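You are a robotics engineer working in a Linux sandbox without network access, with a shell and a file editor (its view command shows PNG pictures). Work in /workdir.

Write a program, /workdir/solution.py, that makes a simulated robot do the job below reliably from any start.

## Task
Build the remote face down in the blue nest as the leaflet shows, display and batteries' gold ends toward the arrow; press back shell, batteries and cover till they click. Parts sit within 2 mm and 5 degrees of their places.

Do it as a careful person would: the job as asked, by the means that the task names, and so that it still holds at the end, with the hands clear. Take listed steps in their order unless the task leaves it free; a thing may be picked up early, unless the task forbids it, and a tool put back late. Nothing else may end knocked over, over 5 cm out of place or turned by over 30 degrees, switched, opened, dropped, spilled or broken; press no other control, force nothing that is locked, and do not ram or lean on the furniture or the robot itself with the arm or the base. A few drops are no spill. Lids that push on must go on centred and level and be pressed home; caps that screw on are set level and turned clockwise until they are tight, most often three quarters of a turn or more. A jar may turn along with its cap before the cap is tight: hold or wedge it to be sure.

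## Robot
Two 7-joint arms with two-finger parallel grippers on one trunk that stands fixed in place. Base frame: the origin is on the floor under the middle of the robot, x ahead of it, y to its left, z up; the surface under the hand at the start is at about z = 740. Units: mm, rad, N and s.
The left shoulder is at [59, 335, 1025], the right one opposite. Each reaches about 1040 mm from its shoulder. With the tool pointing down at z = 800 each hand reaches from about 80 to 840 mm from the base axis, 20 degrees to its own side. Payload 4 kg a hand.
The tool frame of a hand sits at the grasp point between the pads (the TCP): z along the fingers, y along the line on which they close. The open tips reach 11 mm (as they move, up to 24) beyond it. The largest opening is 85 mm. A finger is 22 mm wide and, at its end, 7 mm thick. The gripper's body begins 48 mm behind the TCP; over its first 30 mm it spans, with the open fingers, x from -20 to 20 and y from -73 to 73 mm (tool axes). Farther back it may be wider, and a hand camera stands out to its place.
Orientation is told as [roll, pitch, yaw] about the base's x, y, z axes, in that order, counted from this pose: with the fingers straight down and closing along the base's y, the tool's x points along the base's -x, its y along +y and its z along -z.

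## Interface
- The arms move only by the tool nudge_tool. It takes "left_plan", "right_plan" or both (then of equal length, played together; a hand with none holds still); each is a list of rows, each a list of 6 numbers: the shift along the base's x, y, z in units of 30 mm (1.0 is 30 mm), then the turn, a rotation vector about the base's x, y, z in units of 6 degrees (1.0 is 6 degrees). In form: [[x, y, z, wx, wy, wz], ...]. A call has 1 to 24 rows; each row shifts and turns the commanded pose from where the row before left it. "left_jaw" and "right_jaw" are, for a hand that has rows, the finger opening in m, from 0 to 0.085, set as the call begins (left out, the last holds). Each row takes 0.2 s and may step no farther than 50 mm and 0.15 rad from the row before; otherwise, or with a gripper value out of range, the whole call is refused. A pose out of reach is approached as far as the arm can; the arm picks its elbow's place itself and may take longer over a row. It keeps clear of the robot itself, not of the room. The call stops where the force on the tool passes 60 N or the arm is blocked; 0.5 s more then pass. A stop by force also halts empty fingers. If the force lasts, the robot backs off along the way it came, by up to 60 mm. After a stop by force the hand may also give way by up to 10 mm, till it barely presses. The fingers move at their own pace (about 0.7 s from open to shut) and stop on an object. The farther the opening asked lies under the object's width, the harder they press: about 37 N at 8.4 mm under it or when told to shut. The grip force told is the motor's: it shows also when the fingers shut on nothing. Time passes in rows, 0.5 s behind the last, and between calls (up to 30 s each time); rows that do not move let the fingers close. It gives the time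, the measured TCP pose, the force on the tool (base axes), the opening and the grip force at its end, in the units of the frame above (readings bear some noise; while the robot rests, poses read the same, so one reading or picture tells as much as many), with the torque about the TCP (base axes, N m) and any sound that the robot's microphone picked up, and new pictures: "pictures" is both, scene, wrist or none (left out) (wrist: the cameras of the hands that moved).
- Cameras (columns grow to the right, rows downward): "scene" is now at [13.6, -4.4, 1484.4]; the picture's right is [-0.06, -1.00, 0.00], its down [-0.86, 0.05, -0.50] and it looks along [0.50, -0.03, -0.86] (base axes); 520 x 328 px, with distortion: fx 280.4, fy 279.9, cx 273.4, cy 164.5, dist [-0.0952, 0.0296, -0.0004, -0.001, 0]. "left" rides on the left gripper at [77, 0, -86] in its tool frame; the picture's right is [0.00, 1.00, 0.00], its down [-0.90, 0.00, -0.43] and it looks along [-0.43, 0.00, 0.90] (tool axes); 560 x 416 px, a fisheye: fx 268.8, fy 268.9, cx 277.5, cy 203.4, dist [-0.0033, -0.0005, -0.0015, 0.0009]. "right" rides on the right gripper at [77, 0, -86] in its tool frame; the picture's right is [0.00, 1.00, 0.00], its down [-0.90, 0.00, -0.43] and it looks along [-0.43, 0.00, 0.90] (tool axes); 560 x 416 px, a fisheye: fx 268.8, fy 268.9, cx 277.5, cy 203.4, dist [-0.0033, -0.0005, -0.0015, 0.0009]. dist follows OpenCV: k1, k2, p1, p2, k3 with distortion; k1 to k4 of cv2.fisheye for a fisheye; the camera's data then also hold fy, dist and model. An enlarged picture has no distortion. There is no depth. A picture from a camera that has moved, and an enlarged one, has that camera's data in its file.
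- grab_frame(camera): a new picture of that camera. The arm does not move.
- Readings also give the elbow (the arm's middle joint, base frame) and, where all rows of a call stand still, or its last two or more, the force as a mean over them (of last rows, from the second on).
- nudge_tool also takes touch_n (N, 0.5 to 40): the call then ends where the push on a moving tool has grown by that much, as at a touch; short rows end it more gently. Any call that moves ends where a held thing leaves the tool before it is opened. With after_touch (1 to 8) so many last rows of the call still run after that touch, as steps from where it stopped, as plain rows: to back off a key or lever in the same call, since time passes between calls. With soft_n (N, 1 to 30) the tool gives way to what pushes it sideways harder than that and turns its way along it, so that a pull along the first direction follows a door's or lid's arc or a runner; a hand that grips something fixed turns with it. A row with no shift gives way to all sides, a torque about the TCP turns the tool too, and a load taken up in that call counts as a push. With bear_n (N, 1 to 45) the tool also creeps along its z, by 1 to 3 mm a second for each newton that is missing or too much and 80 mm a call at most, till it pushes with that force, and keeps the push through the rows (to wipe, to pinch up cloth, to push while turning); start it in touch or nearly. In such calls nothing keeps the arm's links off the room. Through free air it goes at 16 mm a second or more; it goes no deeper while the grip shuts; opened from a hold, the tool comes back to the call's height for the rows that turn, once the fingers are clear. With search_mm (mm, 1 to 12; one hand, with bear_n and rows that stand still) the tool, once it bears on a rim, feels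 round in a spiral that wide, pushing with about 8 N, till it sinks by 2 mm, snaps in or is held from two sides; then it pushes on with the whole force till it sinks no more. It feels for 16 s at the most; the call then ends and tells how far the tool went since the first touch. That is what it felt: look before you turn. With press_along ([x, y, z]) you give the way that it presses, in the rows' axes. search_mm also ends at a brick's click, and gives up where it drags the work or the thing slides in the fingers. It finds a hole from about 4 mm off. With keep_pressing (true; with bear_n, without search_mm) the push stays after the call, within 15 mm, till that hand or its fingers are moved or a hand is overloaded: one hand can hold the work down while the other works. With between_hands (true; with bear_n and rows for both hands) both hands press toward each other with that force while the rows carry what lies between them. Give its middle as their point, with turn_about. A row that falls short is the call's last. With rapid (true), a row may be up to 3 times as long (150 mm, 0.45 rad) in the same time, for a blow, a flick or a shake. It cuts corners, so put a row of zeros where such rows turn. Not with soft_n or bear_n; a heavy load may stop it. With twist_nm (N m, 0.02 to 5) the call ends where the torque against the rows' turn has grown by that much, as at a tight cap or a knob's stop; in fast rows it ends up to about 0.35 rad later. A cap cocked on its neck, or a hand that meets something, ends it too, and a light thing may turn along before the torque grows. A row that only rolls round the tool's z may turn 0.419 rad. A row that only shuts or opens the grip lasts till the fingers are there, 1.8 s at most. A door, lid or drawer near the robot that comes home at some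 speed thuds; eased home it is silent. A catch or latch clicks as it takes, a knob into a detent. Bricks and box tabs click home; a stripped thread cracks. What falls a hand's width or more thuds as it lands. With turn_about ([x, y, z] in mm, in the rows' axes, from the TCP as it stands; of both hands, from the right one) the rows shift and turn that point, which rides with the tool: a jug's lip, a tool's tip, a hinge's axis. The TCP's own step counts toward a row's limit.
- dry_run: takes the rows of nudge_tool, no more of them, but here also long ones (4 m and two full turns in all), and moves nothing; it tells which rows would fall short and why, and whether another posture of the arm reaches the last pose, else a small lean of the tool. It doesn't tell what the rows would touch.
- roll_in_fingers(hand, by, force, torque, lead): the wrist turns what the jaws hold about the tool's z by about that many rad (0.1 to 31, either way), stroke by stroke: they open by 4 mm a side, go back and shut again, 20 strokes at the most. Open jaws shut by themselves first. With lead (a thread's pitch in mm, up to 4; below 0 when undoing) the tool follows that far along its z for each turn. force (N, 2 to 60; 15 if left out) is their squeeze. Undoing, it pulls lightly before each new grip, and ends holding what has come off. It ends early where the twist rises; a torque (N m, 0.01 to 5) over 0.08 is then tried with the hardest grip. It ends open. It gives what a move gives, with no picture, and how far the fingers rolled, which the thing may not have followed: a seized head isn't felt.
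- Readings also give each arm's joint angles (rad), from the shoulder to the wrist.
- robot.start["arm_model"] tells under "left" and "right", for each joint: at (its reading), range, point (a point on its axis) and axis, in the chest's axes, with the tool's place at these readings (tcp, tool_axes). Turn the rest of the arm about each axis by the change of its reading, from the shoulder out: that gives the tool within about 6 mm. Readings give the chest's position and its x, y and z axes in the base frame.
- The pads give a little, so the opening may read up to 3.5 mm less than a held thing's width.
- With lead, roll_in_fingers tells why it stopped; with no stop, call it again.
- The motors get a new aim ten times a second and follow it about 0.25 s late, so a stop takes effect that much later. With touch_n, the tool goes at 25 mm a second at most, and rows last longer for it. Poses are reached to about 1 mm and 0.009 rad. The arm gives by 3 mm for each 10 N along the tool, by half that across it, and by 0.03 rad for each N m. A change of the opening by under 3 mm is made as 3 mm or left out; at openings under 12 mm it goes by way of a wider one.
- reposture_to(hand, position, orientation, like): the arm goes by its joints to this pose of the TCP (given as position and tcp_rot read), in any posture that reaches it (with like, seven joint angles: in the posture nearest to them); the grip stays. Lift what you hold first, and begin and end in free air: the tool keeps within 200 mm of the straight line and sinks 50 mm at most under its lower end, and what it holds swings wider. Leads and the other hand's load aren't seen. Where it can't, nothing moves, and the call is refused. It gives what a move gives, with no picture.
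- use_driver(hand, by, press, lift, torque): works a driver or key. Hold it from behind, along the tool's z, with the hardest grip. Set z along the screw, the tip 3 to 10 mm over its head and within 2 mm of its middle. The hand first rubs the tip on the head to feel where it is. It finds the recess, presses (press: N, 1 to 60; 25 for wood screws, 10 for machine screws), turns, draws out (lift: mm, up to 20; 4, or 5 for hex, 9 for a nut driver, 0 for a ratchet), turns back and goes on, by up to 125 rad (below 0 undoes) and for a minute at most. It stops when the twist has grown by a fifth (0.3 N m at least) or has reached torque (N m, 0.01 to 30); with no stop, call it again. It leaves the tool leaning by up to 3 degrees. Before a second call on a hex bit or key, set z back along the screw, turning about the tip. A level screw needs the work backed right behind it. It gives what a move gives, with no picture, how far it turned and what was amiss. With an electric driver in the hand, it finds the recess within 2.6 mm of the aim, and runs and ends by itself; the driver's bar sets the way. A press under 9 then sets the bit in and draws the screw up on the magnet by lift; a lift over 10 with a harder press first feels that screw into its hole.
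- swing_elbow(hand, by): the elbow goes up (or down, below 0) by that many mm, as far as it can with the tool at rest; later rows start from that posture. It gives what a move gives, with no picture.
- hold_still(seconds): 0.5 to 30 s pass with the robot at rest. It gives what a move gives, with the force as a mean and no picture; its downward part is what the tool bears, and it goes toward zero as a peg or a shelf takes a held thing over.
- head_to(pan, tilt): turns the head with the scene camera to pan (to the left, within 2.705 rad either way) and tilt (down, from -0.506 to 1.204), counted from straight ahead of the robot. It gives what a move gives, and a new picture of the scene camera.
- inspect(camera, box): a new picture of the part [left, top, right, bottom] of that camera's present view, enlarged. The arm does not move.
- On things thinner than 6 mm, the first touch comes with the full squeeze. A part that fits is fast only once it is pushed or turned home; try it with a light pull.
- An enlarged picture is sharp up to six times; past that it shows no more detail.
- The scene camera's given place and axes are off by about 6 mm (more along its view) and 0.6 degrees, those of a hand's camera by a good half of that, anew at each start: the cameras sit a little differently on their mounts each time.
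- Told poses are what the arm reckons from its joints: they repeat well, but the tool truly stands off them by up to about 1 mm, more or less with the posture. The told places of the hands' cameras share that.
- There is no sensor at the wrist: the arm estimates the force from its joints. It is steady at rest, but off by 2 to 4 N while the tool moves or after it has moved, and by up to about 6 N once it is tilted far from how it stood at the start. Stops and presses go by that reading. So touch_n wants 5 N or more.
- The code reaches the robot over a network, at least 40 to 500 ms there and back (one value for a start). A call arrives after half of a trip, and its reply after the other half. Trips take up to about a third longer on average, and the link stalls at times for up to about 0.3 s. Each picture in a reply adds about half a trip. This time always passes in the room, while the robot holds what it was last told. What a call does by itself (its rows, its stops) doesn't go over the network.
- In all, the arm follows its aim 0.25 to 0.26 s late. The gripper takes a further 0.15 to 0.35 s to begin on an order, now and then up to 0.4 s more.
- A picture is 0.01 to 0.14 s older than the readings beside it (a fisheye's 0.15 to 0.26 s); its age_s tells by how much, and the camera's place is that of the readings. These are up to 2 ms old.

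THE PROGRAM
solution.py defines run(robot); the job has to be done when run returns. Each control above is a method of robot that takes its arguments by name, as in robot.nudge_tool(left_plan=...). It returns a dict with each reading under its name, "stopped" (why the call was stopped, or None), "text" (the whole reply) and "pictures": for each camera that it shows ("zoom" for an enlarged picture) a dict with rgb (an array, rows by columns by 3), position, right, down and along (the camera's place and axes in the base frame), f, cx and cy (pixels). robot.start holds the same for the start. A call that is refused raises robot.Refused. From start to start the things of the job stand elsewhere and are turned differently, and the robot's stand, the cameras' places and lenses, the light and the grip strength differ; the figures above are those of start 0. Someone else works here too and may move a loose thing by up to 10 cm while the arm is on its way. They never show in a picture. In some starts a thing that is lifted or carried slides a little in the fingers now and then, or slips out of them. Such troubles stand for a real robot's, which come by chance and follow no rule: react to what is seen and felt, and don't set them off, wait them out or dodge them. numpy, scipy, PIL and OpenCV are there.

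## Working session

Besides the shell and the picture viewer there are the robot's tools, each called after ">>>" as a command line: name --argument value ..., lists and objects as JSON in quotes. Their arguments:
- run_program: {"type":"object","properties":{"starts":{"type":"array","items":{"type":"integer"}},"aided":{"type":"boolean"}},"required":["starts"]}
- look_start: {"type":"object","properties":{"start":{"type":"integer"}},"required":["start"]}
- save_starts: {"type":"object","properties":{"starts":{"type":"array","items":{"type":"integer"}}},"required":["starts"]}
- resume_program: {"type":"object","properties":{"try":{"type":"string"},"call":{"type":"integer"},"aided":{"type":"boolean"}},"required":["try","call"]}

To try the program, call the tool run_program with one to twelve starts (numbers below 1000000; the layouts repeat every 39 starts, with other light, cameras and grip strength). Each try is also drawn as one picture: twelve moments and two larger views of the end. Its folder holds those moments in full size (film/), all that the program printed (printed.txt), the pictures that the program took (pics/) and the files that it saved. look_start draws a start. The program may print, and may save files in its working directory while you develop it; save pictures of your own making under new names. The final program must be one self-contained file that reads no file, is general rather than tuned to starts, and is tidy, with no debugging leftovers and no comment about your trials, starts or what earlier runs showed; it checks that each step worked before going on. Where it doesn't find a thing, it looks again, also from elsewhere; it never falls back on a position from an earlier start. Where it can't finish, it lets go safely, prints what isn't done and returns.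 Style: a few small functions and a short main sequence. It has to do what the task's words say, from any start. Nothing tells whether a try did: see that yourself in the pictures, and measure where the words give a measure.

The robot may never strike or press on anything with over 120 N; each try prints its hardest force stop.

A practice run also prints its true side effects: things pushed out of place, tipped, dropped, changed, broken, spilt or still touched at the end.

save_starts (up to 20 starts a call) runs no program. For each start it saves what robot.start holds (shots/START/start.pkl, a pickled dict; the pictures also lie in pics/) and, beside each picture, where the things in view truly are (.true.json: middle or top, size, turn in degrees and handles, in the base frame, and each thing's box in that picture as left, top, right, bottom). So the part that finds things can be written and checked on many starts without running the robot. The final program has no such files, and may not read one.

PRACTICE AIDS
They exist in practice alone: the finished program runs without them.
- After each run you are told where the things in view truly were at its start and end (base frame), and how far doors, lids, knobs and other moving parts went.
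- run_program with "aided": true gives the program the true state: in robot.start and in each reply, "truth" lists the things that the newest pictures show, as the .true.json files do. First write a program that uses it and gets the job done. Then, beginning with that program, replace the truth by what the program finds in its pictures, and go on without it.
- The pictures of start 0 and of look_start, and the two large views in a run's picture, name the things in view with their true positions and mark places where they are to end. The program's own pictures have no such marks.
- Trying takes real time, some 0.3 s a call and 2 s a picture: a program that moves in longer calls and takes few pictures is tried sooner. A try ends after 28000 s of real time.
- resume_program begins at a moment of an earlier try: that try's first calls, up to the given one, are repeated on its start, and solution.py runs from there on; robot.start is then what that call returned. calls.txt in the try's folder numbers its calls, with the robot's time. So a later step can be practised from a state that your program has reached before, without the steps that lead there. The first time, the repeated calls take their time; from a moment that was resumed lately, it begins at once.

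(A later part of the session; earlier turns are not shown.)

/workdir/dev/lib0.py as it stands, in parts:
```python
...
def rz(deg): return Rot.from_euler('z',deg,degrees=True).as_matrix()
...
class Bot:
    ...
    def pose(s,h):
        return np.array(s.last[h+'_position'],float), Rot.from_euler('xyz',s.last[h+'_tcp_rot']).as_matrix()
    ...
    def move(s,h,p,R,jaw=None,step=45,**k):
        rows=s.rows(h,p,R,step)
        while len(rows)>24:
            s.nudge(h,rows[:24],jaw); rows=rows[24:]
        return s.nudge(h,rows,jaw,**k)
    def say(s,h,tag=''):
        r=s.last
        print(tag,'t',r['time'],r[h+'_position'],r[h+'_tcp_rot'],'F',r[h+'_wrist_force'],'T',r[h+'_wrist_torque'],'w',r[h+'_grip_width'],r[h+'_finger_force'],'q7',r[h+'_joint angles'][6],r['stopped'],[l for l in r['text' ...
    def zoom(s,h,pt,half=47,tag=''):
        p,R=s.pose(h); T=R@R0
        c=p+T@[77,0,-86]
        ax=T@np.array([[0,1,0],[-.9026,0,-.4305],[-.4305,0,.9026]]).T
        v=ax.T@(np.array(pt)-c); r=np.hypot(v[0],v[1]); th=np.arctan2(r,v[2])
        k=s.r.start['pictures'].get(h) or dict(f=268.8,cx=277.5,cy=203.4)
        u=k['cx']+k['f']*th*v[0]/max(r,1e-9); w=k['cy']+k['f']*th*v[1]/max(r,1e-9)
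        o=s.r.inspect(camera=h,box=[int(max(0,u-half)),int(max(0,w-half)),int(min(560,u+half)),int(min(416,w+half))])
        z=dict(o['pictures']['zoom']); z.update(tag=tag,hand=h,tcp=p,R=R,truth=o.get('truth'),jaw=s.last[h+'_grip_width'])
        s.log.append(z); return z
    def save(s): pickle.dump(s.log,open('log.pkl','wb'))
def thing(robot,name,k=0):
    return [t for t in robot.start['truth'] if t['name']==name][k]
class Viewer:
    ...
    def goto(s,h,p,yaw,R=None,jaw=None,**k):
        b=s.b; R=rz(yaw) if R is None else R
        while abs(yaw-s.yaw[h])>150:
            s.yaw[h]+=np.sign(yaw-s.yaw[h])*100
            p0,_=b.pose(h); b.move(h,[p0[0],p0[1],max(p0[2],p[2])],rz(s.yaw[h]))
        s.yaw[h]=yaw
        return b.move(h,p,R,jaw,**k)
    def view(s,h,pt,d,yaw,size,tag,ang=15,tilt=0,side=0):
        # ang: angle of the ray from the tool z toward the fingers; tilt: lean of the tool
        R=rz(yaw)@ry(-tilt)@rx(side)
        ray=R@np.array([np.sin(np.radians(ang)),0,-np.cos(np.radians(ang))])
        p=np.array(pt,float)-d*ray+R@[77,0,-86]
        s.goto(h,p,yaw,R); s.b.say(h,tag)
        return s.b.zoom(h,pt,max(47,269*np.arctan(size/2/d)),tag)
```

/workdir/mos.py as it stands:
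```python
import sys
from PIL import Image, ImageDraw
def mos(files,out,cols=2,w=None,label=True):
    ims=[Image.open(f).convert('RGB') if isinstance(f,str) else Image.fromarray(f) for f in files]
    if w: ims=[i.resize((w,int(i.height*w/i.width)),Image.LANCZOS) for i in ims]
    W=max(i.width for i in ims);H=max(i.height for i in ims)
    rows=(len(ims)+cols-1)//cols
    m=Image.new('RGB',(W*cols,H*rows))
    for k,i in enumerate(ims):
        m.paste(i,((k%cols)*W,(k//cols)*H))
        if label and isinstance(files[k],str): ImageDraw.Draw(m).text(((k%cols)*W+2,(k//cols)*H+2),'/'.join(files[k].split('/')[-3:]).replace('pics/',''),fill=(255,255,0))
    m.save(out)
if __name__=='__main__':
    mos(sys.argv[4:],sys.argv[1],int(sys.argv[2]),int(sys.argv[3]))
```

View /tmp/m.png

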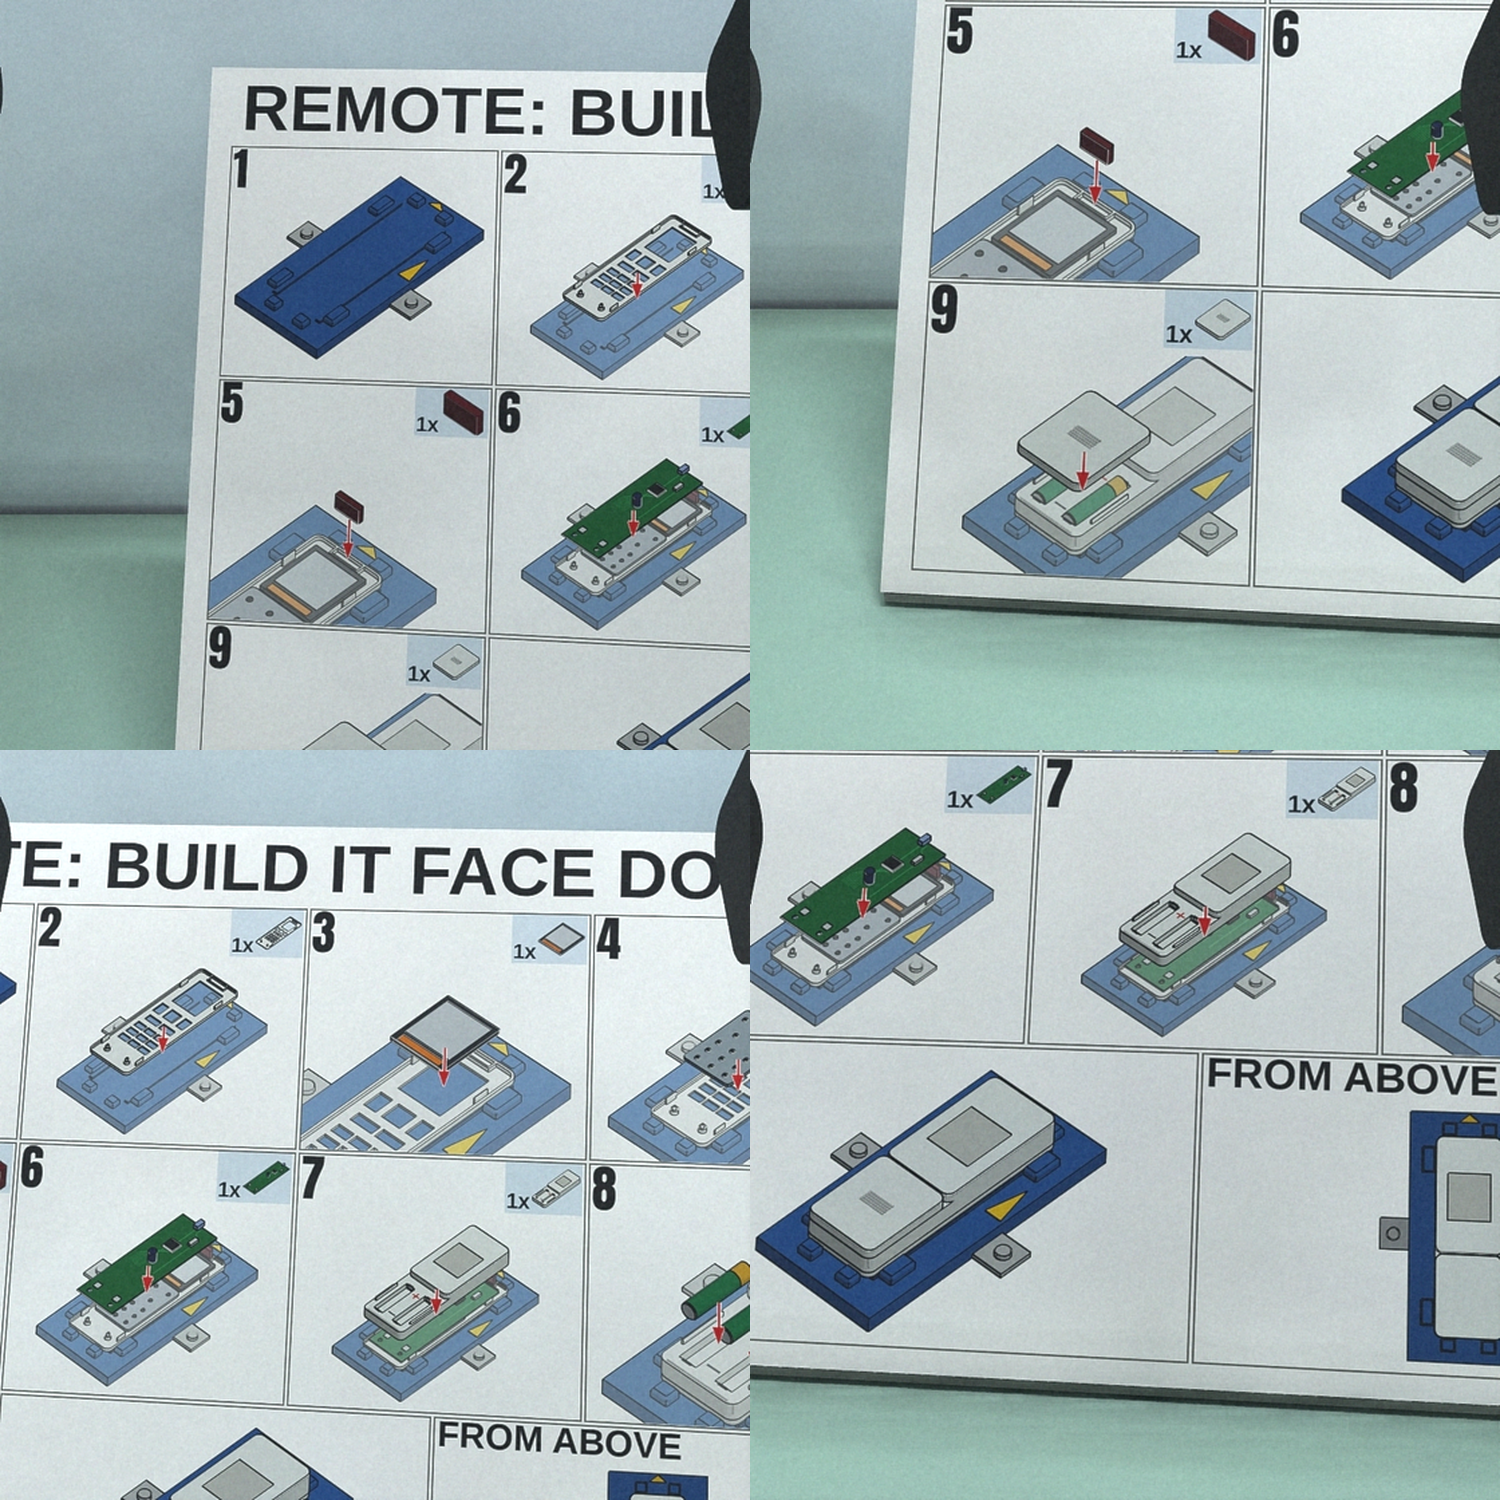

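View /tmp/m2.png

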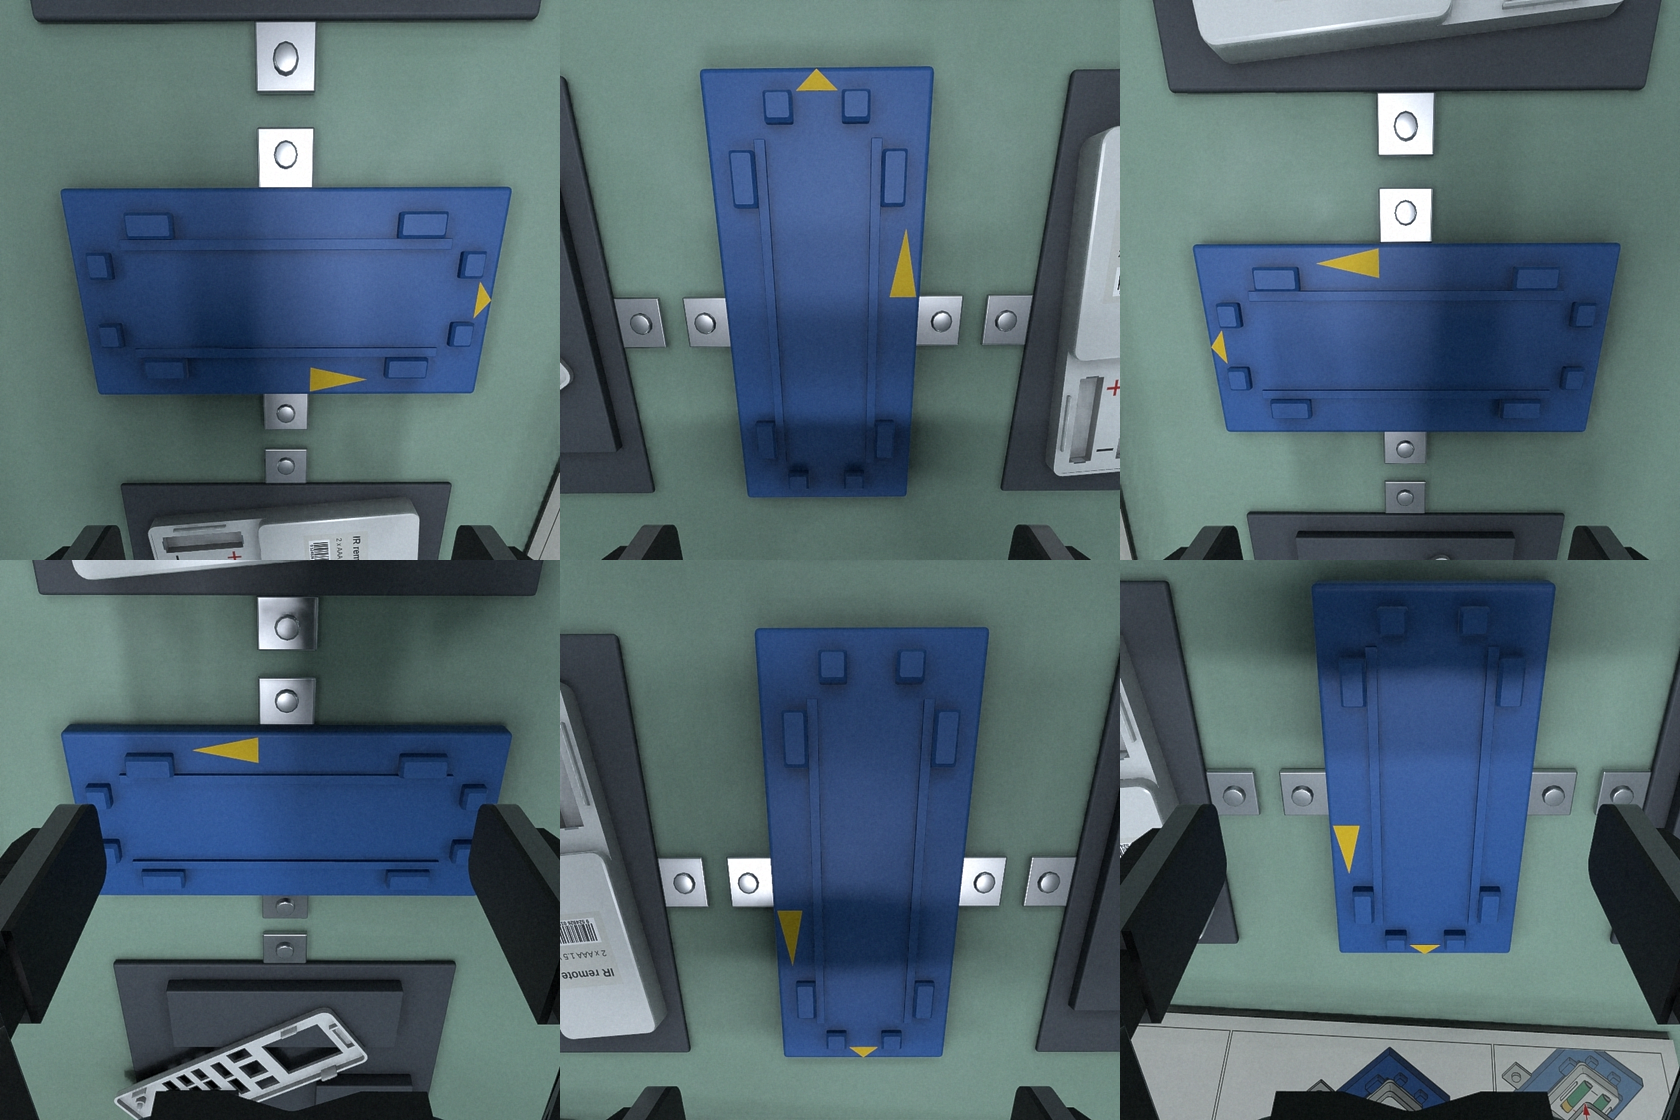

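```bash
cd /workdir; cat > dev/geo.py <<'E'
import numpy as np, cv2, pickle
from scipy.spatial.transform import Rotation as Rot
from scipy.optimize import least_squares
from scipy import ndimage as ndi
def axes(z):
    A=np.array([z['right'],z['down'],z['along']]).T
    u,_,v=np.linalg.svd(A); return u@v
def cam(z,c):
    A=axes(z); return np.array(z['position'])+A@c[:3], A@Rot.from_rotvec(c[3:6]).as_matrix()
def proj(z,c,P):
    p,A=cam(z,c); v=(np.asarray(P,float)-p)@A
    s=1+(c[6] if len(c)>6 else 0)
    return np.stack([z['cx']+s*z['f']*v[...,0]/v[...,2],z['cy']+s*z['f']*v[...,1]/v[...,2]],-1)
def back(z,c,uv,h):
    p,A=cam(z,c); uv=np.asarray(uv,float)
    d=np.stack([(uv[...,0]-z['cx'])/z['f'],(uv[...,1]-z['cy'])/z['f'],np.ones(uv.shape[:-1])],-1)@A.T
    return p+d*((h-p[2])/d[...,2:])
def dots(z,h=746):
    g=z['rgb'].astype(np.float32).mean(2); g=cv2.GaussianBlur(g,(0,0),1)
    bg=cv2.morphologyEx(g,cv2.MORPH_CLOSE,np.ones((41,41)))
    r=g/bg; lab,n=ndi.label(r<0.62); out=[]
    for i,s in enumerate(ndi.find_objects(lab)):
        m=lab==i+1; a=m.sum()
        if a<80 or a>900: continue
        y,x=np.nonzero(m); ev=np.linalg.eigvalsh(np.cov(x,y))
        if ev[1]/ev[0]>2.5 or a/(4*np.pi*np.sqrt(ev[0]*ev[1]))<0.95: continue
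        out.append([x.mean(),y.mean()])
    return np.array(out)
def calib_dots(V,free_f=False,verbose=True):
    obs=[];ref=None
    for z in V:
        uv=dots(z); 
        if len(uv)!=14:
            print('dots',len(uv)); continue
        P=back(z,np.zeros(6),uv,746)
        if ref is None: ref=P
        Q=P-P.mean(0)+ref.mean(0)
        idx=[np.argmin(np.linalg.norm(Q-r,axis=1)) for r in ref]
        obs.append((z,uv[idx]))
    n=7 if free_f else 6
    def res(x): 
        P=x[n:].reshape(-1,3)
        return np.concatenate([(proj(z,x[:n],P)-uv).ravel()*np.linalg.norm(P[0]-z['position'])/z['f'] for z,uv in obs])
    o=least_squares(res,np.r_[np.zeros(n),ref.ravel()],x_scale='jac')
    P=o.x[n:].reshape(-1,3)
    if verbose:
        print('c',o.x[:3].round(2),np.degrees(o.x[3:6]).round(3),o.x[6:n],'centre',P.mean(0).round(2),'rms',o.fun.std().round(3))
        print(o.fun.reshape(len(obs),-1,2).mean(1).round(2).tolist(), o.fun.reshape(len(obs),-1,2).std(1).max().round(3))
    return o.x[:n],P
E
python3 - <<'E'
import sys; sys.path.insert(0,'dev')
from geo import *
np.set_printoptions(suppress=True,linewidth=200)
L=pickle.load(open('runs/007_start0/log.pkl','rb'))
for h in('left','right'):
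    V=[z for z in L if z['tag']=='key' and z['hand']==h]
    calib_dots(V,True)
    c,P=calib_dots(V)
print((P-P.mean(0)).round(2))
E
```

```text
c [-0.35  2.32  5.36] [ 0.029 -0.344 -0.103] [0.0005021] centre [465.66  92.01 746.31] rms 0.158
[[-0.08, -0.12], [0.05, 0.05], [0.01, 0.1], [-0.16, 0.07], [-0.06, -0.18], [-0.19, 0.14], [0.23, -0.27], [-0.06, 0.14], [-0.13, 0.12], [0.37, -0.07]] 0.061
c [-0.35  2.3   5.45] [ 0.022 -0.345 -0.103] [] centre [465.66  92.01 746.31] rms 0.158
[[-0.08, -0.12], [0.05, 0.05], [0.01, 0.1], [-0.16, 0.07], [-0.06, -0.18], [-0.19, 0.14], [0.23, -0.28], [-0.06, 0.14], [-0.13, 0.12], [0.37, -0.07]] 0.058
c [3.7  3.75 0.27] [ 0.088 -0.259 -0.26 ] [0.00334304] centre [466.08  91.75 746.57] rms 0.333
[[-0.23, -1.05], [0.09, -0.1], [0.08, 0.2], [-0.19, 0.27], [-0.18, 0.21], [0.53, 0.26], [-0.1, -0.18], [-0.09, 0.03], [0.14, -0.16], [-0.09, 0.58]] 0.075
c [3.69 3.58 0.88] [ 0.041 -0.258 -0.262] [] centre [466.07  91.75 746.57] rms 0.333
[[-0.23, -1.05], [0.09, -0.09], [0.08, 0.2], [-0.19, 0.28], [-0.18, 0.21], [0.53, 0.25], [-0.1, -0.18], [-0.09, 0.03], [0.14, -0.16], [-0.09, 0.58]] 0.085
[[-15.21 -28.53   0.07]
 [-12.78   1.44  -0.03]
 [-12.77  12.23  -0.04]
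 [-12.75  23.03  -0.04]
 [ -9.   -12.06  -0.01]
 [ -0.03 -28.58   0.01]
 [ -0.     1.42  -0.01]
 [  0.02  12.2   -0.01]
 [  0.02  23.    -0.02]
 [  8.98 -12.1    0.01]
 [ 12.79   1.39   0.01]
 [ 12.79  12.19   0.02]
 [ 12.81  22.98   0.  ]
 [ 15.14 -28.61   0.03]]
```

```bash
cd /workdir; python3 - <<'E'
s=open('dev/lib0.py').read()
s=s.replace("s.goto(h,p,yaw,R); s.b.say(h,tag)","s.goto(h,p,yaw,R); s.b.move(h,p,R)\n        if np.linalg.norm(s.b.pose(h)[0]-p)>2: s.b.say(h,tag+' OFF')")
open('dev/lib0.py','w').write(s)
E
cat dev/lib0.py - > solution.py <<'E'
def run(robot):
    b=Bot(robot); v=Viewer(b)
    C=lambda n:np.array(thing(robot,n)['centre'])
    def ends(n,d):
        t=thing(robot,n); return C(n)+rz(t['yaw']+90)@[d,0,0]
    h='left'
    first=C('front shell')[0]<600
    jobs=[('key',C('rubber keypad'),100)]
    if first:
        jobs+=[('front',ends('front shell',42),95),('front',ends('front shell',-42),95),('display',C('display')-[0,0,0],70),('back',ends('back shell',42),100),('back',ends('back shell',-42),100)]
    else:
        jobs+=[('pcb',ends('circuit board',38),90),('pcb',ends('circuit board',-38),90),('back',ends('back shell',42),100),('back',ends('back shell',-42),100)]
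    def do(h,jobs,sg):
      for yaw in (0,90,180,270):
        for tag,pt,size in jobs:
            v.view(h,pt,170,sg*yaw,size,tag,12)
            if pt[0]<600 or yaw==0: v.view(h,pt,200,sg*yaw,size,tag,35,25 if yaw in(0,) else 10)
      v.goto(h,[450,sg*350,1000],0)
    do('left',jobs,1)
    if not first:
        do('right',[('key',C('rubber keypad'),100),('cover',C('battery cover'),95),('bat',C('small battery'),60),('ir',C('infrared window'),40)],-1)
    b.save()
E
```

```text
(no output)
```

>>> run_program --starts '[14,15]' --aided true

```text
start 14: the program ran to its end; ended at 114 s after 138 calls; force stops 0; side effects: none; picture: runs/008_start14/film.png
truly, at the start (base frame, mm): front shell middle [492.0, 287.0, 744.0], turned 17.0 degrees; rubber keypad middle [563.0, 153.0, 743.0], turned -121.0 degrees; display middle [775.0, 325.0, 754.0], turned -90.0 degrees; circuit board middle [744.0, 309.0, 759.0], turned 119.0 degrees; infrared window middle [721.0, -141.0, 749.0], turned -86.0 degrees; back shell middle [531.0, -66.0, 749.0], turned -148.0 degrees; small battery middle [677.0, -106.0, 757.0], turned -90.0 degrees; small battery middle [677.0, -181.0, 757.0], turned -90.0 degrees; battery cover middle [729.0, 162.0, 753.0], turned 51.0 degrees
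truly, at the end (base frame, mm): front shell middle [492.0, 287.0, 744.0], turned 17.0 degrees; rubber keypad middle [563.0, 153.0, 743.0], turned -121.0 degrees; display middle [775.0, 325.0, 754.0], turned -90.0 degrees; circuit board middle [744.0, 309.0, 759.0], turned 119.0 degrees; infrared window middle [721.0, -141.0, 749.0], turned -86.0 degrees; back shell middle [531.0, -66.0, 749.0], turned -148.0 degrees; small battery middle [677.0, -106.0, 757.0], turned -90.0 degrees; small battery middle [677.0, -181.0, 757.0], turned -90.0 degrees; battery cover middle [729.0, 162.0, 753.0], turned 51.0 degrees
, 0.32, 0.25] w 85.1 0.2 q7 -3.047 None 
front OFF t 77.5 [522.9, 152.1, 821.8] [0.019, -0.061, 2.627] F [2.4, 0.9, 0.8] T [-0.17, 0.19, -0.09] w 85.1 0.2 q7 -3.054 None 
front OFF t 79.2 [519.6, 159.7, 821.5] [0.019, -0.061, 2.644] F [4.0, 1.5, -0.9] T [-0.23, 0.56, 0.07] w 85.1 0.1 q7 -3.058 None 
front OFF t 80.8 [523.1, 167.1, 821.4] [0.024, -0.068, 2.662] F [2.5, 1.1, -2.2] T [-0.35, 0.39, 0.01] w 85.1 0.1 q7 -3.051 None 
display OFF t 83.0 [614.7, 239.2, 826.6] [0.021, -0.037, 2.847] F [2.7, 3.1, -1.7] T [-0.45, 0.51, -0.12] w 85.1 0.1 q7 -3.047 None 
back OFF t 84.6 [612.8, 234.0, 826.8] [0.021, -0.037, 2.836] F [1.8, 2.7, -0.9] T [-0.59, 0.27, 0.07] w 85.1 0.1 q7 -3.051 None 
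back OFF t 86.3 [613.7, 228.1, 826.5] [0.03, -0.04, 2.834] F [2.3, 0.1, -1.8] T [-0.23, 0.45, -0.12] w 85.1 0.0 q7 -3.054 None 
back OFF t 87.9 [610.8, 224.2, 826.4] [0.037, -0.037, 2.826] F [2.5, 3.1, -1.7] T [-0.56, 0.47, 0.05] w 85.1 0.1 q7 -3.049 None 
back OFF t 89.5 [610.1, 218.4, 825.7] [0.04, -0.045, 2.817] F [0.9, 0.8, -1.2] T [-0.09, 0.3, 0.05] w 85.1 0.1 q7 -3.049 None 
key OFF t 91.2 [609.7, 219.7, 825.8] [0.049, -0.042, 2.815] F [2.2, 1.6, -1.8] T [-0.4, 0.2, 0.14] w 85.1 0.1 q7 -3.044 None 
key OFF t 92.8 [609.5, 222.1, 826.0] [0.049, -0.042, 2.826] F [1.9, 2.8, -0.5] T [-0.66, 0.34, 0.05] w 85.1 0.0 q7 -3.049 None 
front OFF t 94.4 [609.5, 224.0, 825.9] [0.049, -0.042, 2.826] F [1.6, 2.7, 0.5] T [-0.47, -0.23, 0.11] w 85.1 0.1 q7 -3.046 None 
front OFF t 96.1 [608.9, 226.5, 825.7] [0.059, -0.047, 2.834] F [2.2, 0.7, -2.1] T [-0.44, 0.33, -0.12] w 85.1 0.1 q7 -3.047 None 
front OFF t 97.7 [607.9, 228.6, 825.8] [0.059, -0.047, 2.832] F [3.0, 1.5, -0.3] T [-0.42, 0.53, 0.14] w 85.1 0.0 q7 -3.044 None 
front OFF t 99.3 [607.6, 230.9, 824.7] [0.068, -0.044, 2.842] F [2.0, 2.0, -0.8] T [-0.37, 0.41, 0.13] w 85.1 0.1 q7 -3.046 None 
display OFF t 101.0 [609.7, 233.0, 824.9] [0.068, -0.044, 2.85] F [1.7, -1.0, -0.9] T [0.05, 0.22, -0.07] w 85.1 0.0 q7 -3.049 None 
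back OFF t 102.6 [609.6, 232.3, 825.2] [0.077, -0.04, 2.85] F [1.7, 1.5, -1.8] T [-0.21, 0.42, 0.03] w 85.1 0.1 q7 -3.047 None 
back OFF t 104.4 [609.7, 232.4, 825.2] [0.077, -0.04, 2.85] F [1.7, 1.5, -1.7] T [-0.21, 0.42, 0.03] w 85.1 0.0 q7 -3.047 None 
back OFF t 106.0 [609.7, 232.4, 825.2] [0.086, -0.038, 2.85] F [2.8, 1.1, -0.4] T [-0.47, 0.61, -0.13] w 85.1 0.1 q7 -3.044 None 
back OFF t 107.6 [609.2, 232.6, 824.6] [0.084, -0.039, 2.85] F [2.9, 2.6, 0.4] T [-0.54, 0.49, -0.02] w 85.1 0.0 q7 -3.044 None

start 15: the program ran to its end; ended at 237 s after 186 calls; force stops 0; side effects: none; picture: runs/008_start15/film.png
truly, at the start (base frame, mm): front shell middle [732.0, 289.0, 758.0], turned -151.0 degrees; rubber keypad middle [634.0, 125.0, 755.0], turned 96.0 degrees; display middle [732.0, 230.0, 754.0], turned -83.0 degrees; circuit board middle [488.0, 233.0, 746.0], turned 137.0 degrees; infrared window middle [699.0, -263.0, 749.0], turned -123.0 degrees; back shell middle [500.0, 45.0, 749.0], turned -80.0 degrees; small battery middle [627.0, -206.0, 757.0], turned -90.0 degrees; small battery middle [627.0, -281.0, 757.0], turned -90.0 degrees; battery cover middle [506.0, -211.0, 743.0], turned -129.0 degrees
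truly, at the end (base frame, mm): front shell middle [732.0, 289.0, 758.0], turned -151.0 degrees; rubber keypad middle [634.0, 125.0, 755.0], turned 96.0 degrees; display middle [732.0, 230.0, 754.0], turned -83.0 degrees; circuit board middle [488.0, 233.0, 746.0], turned 137.0 degrees; infrared window middle [699.0, -263.0, 749.0], turned -123.0 degrees; back shell middle [500.0, 45.0, 749.0], turned -80.0 degrees; small battery middle [627.0, -206.0, 757.0], turned -90.0 degrees; small battery middle [627.0, -281.0, 757.0], turned -90.0 degrees; battery cover middle [506.0, -211.0, 743.0], turned -129.0 degrees
key OFF t 142.1 [653.6, 83.7, 857.0] [0.005, -0.005, 0.0] F [0.1, 1.2, 0.4] T [-0.29, -0.13, 0.12] w 85.2 0.1 q7 2.522 None 
key OFF t 200.2 [607.5, 61.7, 834.7] [-0.002, 0.005, -2.892] F [-0.5, 0.5, 1.8] T [-0.05, -0.12, 0.0] w 85.2 0.1 q7 -3.061 None 
key OFF t 217.1 [651.4, -171.4, 830.7] [0.004, 0.004, 2.815] F [-0.2, -0.5, 0.9] T [-0.13, -0.29, -0.07] w 85.2 0.0 q7 -3.06 None 
cover OFF t 219.6 [651.4, -171.5, 830.6] [0.004, 0.004, 2.815] F [-0.1, -0.4, 1.0] T [-0.13, -0.28, -0.06] w 85.2 0.0 q7 -3.058 None 
cover OFF t 222.1 [648.7, -172.1, 830.4] [-0.005, 0.0, 2.806] F [-0.1, 0.1, 1.0] T [-0.3, -0.21, -0.18] w 85.2 0.1 q7 -3.054 None 
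bat OFF t 224.6 [648.6, -172.1, 830.2] [-0.005, 0.0, 2.806] F [-0.2, 0.2, 1.1] T [-0.31, -0.22, -0.2] w 85.2 0.1 q7 -3.054 None 
ir OFF t 227.1 [648.6, -172.1, 830.2] [-0.005, 0.0, 2.806] F [-0.2, 0.1, 1.1] T [-0.29, -0.24, -0.18] w 85.2 0.0 q7 -3.054 None
```

```bash
cd /workdir; head -5 runs/008_start14/printed.txt;  python3 - <<'E'
import sys; sys.path.insert(0,'dev')
from geo import *
np.set_printoptions(suppress=True,linewidth=200)
for s in (14,15):
    L=pickle.load(open(f'runs/008_start{s}/log.pkl','rb'))
    print([(i,z['tag'],round(np.degrees(np.arctan2(z['R'][1,0],z['R'][0,0])))) for i,z in enumerate(L)])
    for h in('left','right'):
        V=[z for z in L if z['tag']=='key' and z['hand']==h]
        if V: c,P=calib_dots(V)
E
```

```text
key OFF t 4.3 [603.9, 151.6, 821.9] [-0.002, -0.002, -0.002] F [3.9, 1.4, -1.4] T [-0.34, 0.62, 0.25] w 85.1 0.2 q7 -2.995 None 
front OFF t 13.2 [421.0, 327.6, 800.7] [0.002, -0.401, 0.0] F [2.8, 0.6, -0.5] T [-0.16, 0.48, -0.04] w 85.1 0.0 q7 -0.792 None 
display OFF t 26.1 [795.8, 320.8, 832.5] [0.004, -0.035, 0.002] F [2.5, 0.4, -2.6] T [-0.1, 0.51, 0.04] w 85.1 0.1 q7 -0.045 None 
back OFF t 36.0 [587.9, -102.3, 826.6] [-0.002, -0.024, 0.0] F [3.7, 0.9, -2.2] T [-0.25, 0.59, -0.13] w 85.1 0.0 q7 -0.956 None 
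back OFF t 65.6 [553.3, -64.0, 830.1] [0.008, -0.007, 1.569] F [2.3, 2.2, -0.3] T [-0.41, 0.51, 0.0] w 85.1 0.1 q7 -2.541 None 
[(0, 'key', 0), (1, 'key', 0), (2, 'front', 0), (3, 'front', 0), (4, 'front', 0), (5, 'front', 0), (6, 'display', 0), (7, 'display', 0), (8, 'back', 0), (9, 'back', 0), (10, 'back', 0), (11, 'back', 0), (12, 'key', 90), (13, 'key', 90), (14, 'front', 90), (15, 'front', 90), (16, 'front', 90), (17, 'front', 90), (18, 'display', 90), (19, 'back', 90), (20, 'back', 90), (21, 'back', 90), (22, 'back', 90), (23, 'key', 142), (24, 'key', 143), (25, 'front', 145), (26, 'front', 151), (27, 'front', 151), (28, 'front', 153), (29, 'display', 163), (30, 'back', 162), (31, 'back', 162), (32, 'back', 162), (33, 'back', 161), (34, 'key', 161), (35, 'key', 162), (36, 'front', 162), (37, 'front', 162), (38, 'front', 162), (39, 'front', 163), (40, 'display', 163), (41, 'back', 163), (42, 'back', 163), (43, 'back', 163), (44, 'back', 163)]
dots 0
dots 13
dots 13
c [-0.41 -0.87  8.53] [ 0.237 -0.078 -0.718] [] centre [558.82 154.67 744.55] rms 0.098
[[0.06, 0.0], [0.02, -0.06], [-0.12, -0.02], [-0.07, 0.13], [0.1, -0.05]] 0.103
[(0, 'key', 0), (1, 'key', 0), (2, 'pcb', 0), (3, 'pcb', 0), (4, 'pcb', 0), (5, 'pcb', 0), (6, 'back', 0), (7, 'back', 0), (8, 'back', 0), (9, 'back', 0), (10, 'key', 90), (11, 'pcb', 90), (12, 'pcb', 90), (13, 'pcb', 90), (14, 'pcb', 90), (15, 'back', 90), (16, 'back', 90), (17, 'back', 90), (18, 'back', 90), (19, 'key', 180), (20, 'pcb', -180), (21, 'pcb', -180), (22, 'pcb', -180), (23, 'pcb', -180), (24, 'back', -180), (25, 'back', -180), (26, 'back', 180), (27, 'back', -180), (28, 'key', -90), (29, 'pcb', -90), (30, 'pcb', -90), (31, 'pcb', -90), (32, 'pcb', -90), (33, 'back', -90), (34, 'back', -90), (35, 'back', -90), (36, 'back', -90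), (37, 'key', 0), (38, 'key', 0), (39, 'cover', 0), (40, 'cover', 0), (41, 'bat', 0), (42, 'bat', 0), (43, 'ir', 0), (44, 'ir', 0), (45, 'key', -90), (46, 'cover', -90), (47, 'cover', -90), (48, 'bat', -90), (49, 'ir', -90), (50, 'key', -166), (51, 'cover', -180), (52, 'cover', 180), (53, 'bat', -180), (54, 'ir', -180), (55, 'key', 161), (56, 'cover', 161), (57, 'cover', 161), (58, 'bat', 161), (59, 'ir', 161)]
dots 15
dots 0
c [  -4.11   73.9  -169.47] [ 0.196  1.869 -4.053] [] centre [638.65 125.6  921.06] rms 0.005
[[-0.0, 0.0], [0.0, -0.0], [-0.0, 0.0]] 0.009
dots 0
dots 2
c [   1.8    74.88 -150.85] [-0.125 -1.044  2.27 ] [] centre [639.14 124.97 922.57] rms 0.003
[[0.0, -0.0], [0.0, -0.0], [0.0, 0.0]] 0.005
```

```bash
cd /workdir; python3 - <<'E'
import pickle,numpy as np
for s in range(39):
    d=pickle.load(open(f'shots/{s}/start.pkl','rb'))
    print(s,np.round(d['left_position']).astype(int),np.round(d['left_joint angles'],1),np.round(d['right_position']).astype(int),np.round(d['right_joint angles'],1),np.round(d['chest position']).astype(int), d['left_tcp_rot'][2].__round__(1),d['right_tcp_rot'][2].__round__(1))
E
```

```text
0 [ 496  222 1061] [-0.3  0.4 -0.8  1.4  0.3  1.4  2.6] [ 479 -256 1018] [-0.5  0.5 -1.   1.6  0.4  1.3  2.6] [   0    0 1025] 0.0 0.0
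1 [ 426  174 1080] [-0.3  0.3 -0.9  1.5  0.3  1.5  2.5] [ 477 -261 1060] [-0.6  0.6 -1.3  1.5  0.6  1.5  2.4] [   0    0 1025] 0.0 0.0
2 [ 508  194 1016] [-0.1  0.5 -0.6  1.4  0.3  1.3  2.6] [ 538 -323  997] [-0.6  0.7 -1.1  1.4  0.6  1.4  2.6] [   0    0 1025] 0.0 0.0
3 [ 476  262 1086] [-0.2  0.3 -0.5  1.4  0.2  1.5  2.8] [ 513 -178 1006] [-0.2  0.6 -0.8  1.4  0.4  1.3  2.5] [   0    0 1025] 0.0 0.0
4 [ 420  188 1078] [-0.1  0.2 -0.6  1.5  0.1  1.4  2.6] [ 542 -310  997] [-0.6  0.7 -1.1  1.4  0.6  1.4  2.6] [   0    0 1025] 0.0 0.0
5 [ 438  141 1087] [ 0.1  0.3 -0.5  1.4  0.2  1.5  2.5] [ 498 -304 1048] [-0.6  0.6 -1.2  1.4  0.5  1.5  2.6] [   0    0 1025] -0.0 0.0
6 [ 504  203 1043] [-0.2  0.5 -0.7  1.4  0.3  1.4  2.6] [ 424 -178 1067] [-0.3  0.3 -1.   1.5  0.3  1.4  2.5] [   0    0 1025] 0.0 0.0
7 [ 471  271 1062] [-0.6  0.5 -1.1  1.5  0.4  1.5  2.6] [ 513 -180 1029] [-0.2  0.5 -0.8  1.4  0.4  1.4  2.5] [   0    0 1025] 0.0 0.0
8 [ 509  190 1042] [-0.2  0.5 -0.8  1.4  0.4  1.4  2.5] [ 470 -273 1024] [-0.7  0.7 -1.4  1.6  0.7  1.5  2.4] [   0    0 1025] 0.0 0.0
9 [ 501  212 1007] [-0.2  0.5 -0.6  1.5  0.3  1.3  2.6] [ 477 -260 1040] [-0.6  0.6 -1.4  1.5  0.6  1.5  2.4] [   0    0 1025] 0.0 -0.0
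10 [ 510  187 1007] [-0.1  0.5 -0.7  1.4  0.3  1.3  2.6] [ 481 -253  995] [-0.6  0.6 -1.2  1.6  0.6  1.4  2.4] [   0    0 1025] 0.0 0.0
11 [ 497  219 1000] [-0.4  0.7 -1.3  1.5  0.7  1.4  2.3] [ 431 -162 1053] [-0.1  0.3 -0.8  1.5  0.2  1.4  2.5] [   0    0 1025] 0.0 -0.0
12 [ 427  170 1084] [-0.   0.3 -0.6  1.5  0.1  1.4  2.6] [ 494 -226 1030] [-0.4  0.5 -0.9  1.5  0.4  1.4  2.5] [   0    0 1025] 0.0 0.0
13 [ 510  186 1002] [-0.2  0.5 -0.7  1.4  0.4  1.3  2.5] [ 490 -236 1066] [-0.5  0.6 -1.2  1.4  0.5  1.5  2.5] [   0    0 1025] 0.0 -0.0
14 [ 507  369 1030] [ 0.5  0.4  0.9  1.5 -0.3  1.4 -2.7] [ 514 -177 1028] [-0.1  0.5 -0.8  1.4  0.4  1.4  2.5] [   0    0 1025] -0.0 0.0
15 [ 429  165 1065] [-0.   0.3 -0.6  1.5  0.2  1.4  2.6] [ 498 -219 1034] [-0.4  0.6 -1.1  1.4  0.5  1.4  2.4] [   0    0 1025] 0.0 0.0
16 [ 491  233 1040] [-0.1  0.4 -0.4  1.5  0.2  1.3  2.8] [ 502 -210  986] [-0.3  0.6 -0.9  1.5  0.4  1.3  2.5] [   0    0 1025] 0.0 0.0
17 [ 445  116 1082] [ 0.1  0.4 -0.5  1.4  0.2  1.5  2.5] [ 468 -276 1008] [-0.7  0.7 -1.4  1.6  0.7  1.5  2.3] [   0    0 1025] 0.0 0.0
18 [ 525  346 1014] [ 0.6  0.5  1.1  1.5 -0.5  1.4 -2.7] [ 512 -183 1032] [-0.2  0.5 -0.8  1.4  0.4  1.4  2.5] [   0    0 1025] -0.0 0.0
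19 [ 510  188 1041] [-0.1  0.5 -0.7  1.4  0.3  1.4  2.6] [ 497 -220 1022] [-0.4  0.6 -1.1  1.5  0.5  1.4  2.4] [   0    0 1025] 0.0 0.0
20 [ 488  238 1038] [-0.3  0.4 -0.8  1.5  0.3  1.4  2.7] [ 479 -257 1004] [-0.5  0.5 -0.9  1.6  0.4  1.3  2.6] [   0    0 1025] -0.0 0.0
21 [ 513  178 1032] [-0.1  0.5 -0.7  1.3  0.4  1.4  2.5] [ 512 -181 1025] [-0.2  0.5 -0.8  1.4  0.4  1.4  2.5] [   0    0 1025] 0.0 0.0
22 [ 465  282 1069] [ 2.4 -0.8  1.4  1.5  0.8  1.7  2.2] [ 440 -132 1064] [ 0.   0.4 -0.7  1.4  0.2  1.4  2.4] [   0    0 1025] 0.0 0.0
23 [ 450   92 1030] [ 0.2  0.4 -0.5  1.4  0.2  1.3  2.4] [ 526 -343  992] [-0.7  0.7 -1.2  1.5  0.6  1.4  2.6] [   0    0 1025] 0.0 0.0
24 [ 443  315 1069] [ 0.9  0.3  1.1  1.6 -0.2  1.4 -2.9] [ 534 -104 1010] [ 0.2  0.6 -0.5  1.2  0.3  1.4  2.5] [   0    0 1025] 0.0 0.0
25 [ 508  192 1007] [-0.1  0.5 -0.7  1.4  0.3  1.3  2.6] [ 503 -206 1049] [-0.2  0.5 -0.8  1.4  0.4  1.4  2.6] [   0    0 1025] 0.0 0.0
26 [ 500  214 1059] [-0.4  0.6 -1.2  1.4  0.5  1.5  2.4] [ 525 -140 1016] [ 0.   0.6 -0.7  1.3  0.3  1.4  2.5] [   0    0 1025] 0.0 0.0
27 [492 388 982] [-0.9  0.8 -1.5  1.6  0.8  1.5  2.5] [ 455  -69 1072] [ 0.4  0.4 -0.3  1.3  0.1  1.5  2.5] [   0    0 1025] -0.0 0.0
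28 [ 438  142 1068] [ 0.1  0.3 -0.5  1.5  0.2  1.4  2.5] [ 489 -238 1018] [-0.5  0.5 -1.1  1.5  0.5  1.4  2.5] [   0    0 1025] 0.0 -0.0
29 [481 253 995] [-0.5  0.6 -1.2  1.6  0.6  1.3  2.4] [ 521 -152 1034] [-0.   0.5 -0.7  1.3  0.3  1.4  2.5] [   0    0 1025] 0.0 0.0
30 [ 419  189 1074] [-0.   0.2 -0.5  1.6  0.1  1.4  2.7] [ 434 -153 1079] [-0.1  0.3 -0.8  1.4  0.2  1.5  2.5] [   0    0 1025] -0.0 -0.0
31 [ 522  149 1027] [ 0.   0.5 -0.6  1.3  0.3  1.4  2.5] [ 432 -157 1056] [-0.1  0.3 -0.8  1.5  0.2  1.4  2.5] [   0    0 1025] 0.0 0.0
32 [ 454  300 1088] [-0.7  0.4 -1.2  1.5  0.4  1.5  2.7] [ 432 -158 1057] [-0.1  0.3 -0.8  1.5  0.2  1.4  2.5] [   0    0 1025] 0.0 0.0
33 [ 536  324 1007] [ 0.5  0.5  0.8  1.5 -0.4  1.3 -2.8] [ 445 -119 1041] [ 0.1  0.4 -0.6  1.5  0.2  1.4  2.4] [   0    0 1025] 0.0 0.0
34 [498 216 986] [-0.3  0.5 -0.8  1.5  0.4  1.3  2.5] [ 438 -140 1060] [-0.   0.4 -0.7  1.5  0.2  1.4  2.5] [   0    0 1025] 0.0 0.0
35 [ 480  255 1072] [-0.4  0.4 -0.8  1.4  0.3  1.5  2.7] [ 528 -127  986] [ 0.1  0.6 -0.6  1.3  0.3  1.3  2.5] [   0    0 1025] -0.0 0.0
36 [ 497  220 1019] [-0.3  0.5 -0.9  1.5  0.4  1.3  2.5] [ 507 -195 1002] [-0.2  0.6 -0.9  1.5  0.4  1.3  2.5] [   0    0 1025] 0.0 0.0
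37 [ 438  322 1063] [-0.9  0.6 -1.5  1.6  0.6  1.5  2.5] [ 374  -44 1081] [ 0.7  0.3 -0.1  1.4  0.   1.4  2.4] [   0    0 1025] 0.0 0.0
38 [ 439  136 1084] [ 0.2  0.3 -0.4  1.4  0.1  1.5  2.6] [ 509 -191 1001] [-0.2  0.6 -0.9  1.4  0.4  1.3  2.5] [   0    0 1025] -0.0 0.0
```

```bash
cd /workdir; python3 - <<'E'
import sys; sys.path.insert(0,'dev')
from geo import *
from mos import mos
ims=[]
for s in range(39):
    d=pickle.load(open(f'shots/{s}/start.pkl','rb')); z=d['pictures']['scene']
    X,Y=np.meshgrid(np.arange(1100,250,-4.),np.arange(750,-650,-4.),indexing='ij')
    P=np.stack([X,Y,np.full_like(X,745)],-1)
    v=(P-z['position'])@axes(z)
    K=np.array([[z['f'],0,z['cx']],[0,z['fy'],z['cy']],[0,0,1]])
    uv,_=cv2.projectPoints(v.reshape(-1,3),np.zeros(3),np.zeros(3),K,z['dist'])
    uv=uv.reshape(*X.shape,2).astype(np.float32)
    im=cv2.remap(z['rgb'],uv,None,cv2.INTER_CUBIC)
    im=np.clip(im*(110/np.median(im[100:,:,1])),0,255).astype(np.uint8)
    cv2.putText(im,str(s),(2,205),0,0.6,(255,255,0),2)
    ims.append(im)
mos(ims,'/tmp/m.png',5)
E
```

```text
(no output)
```

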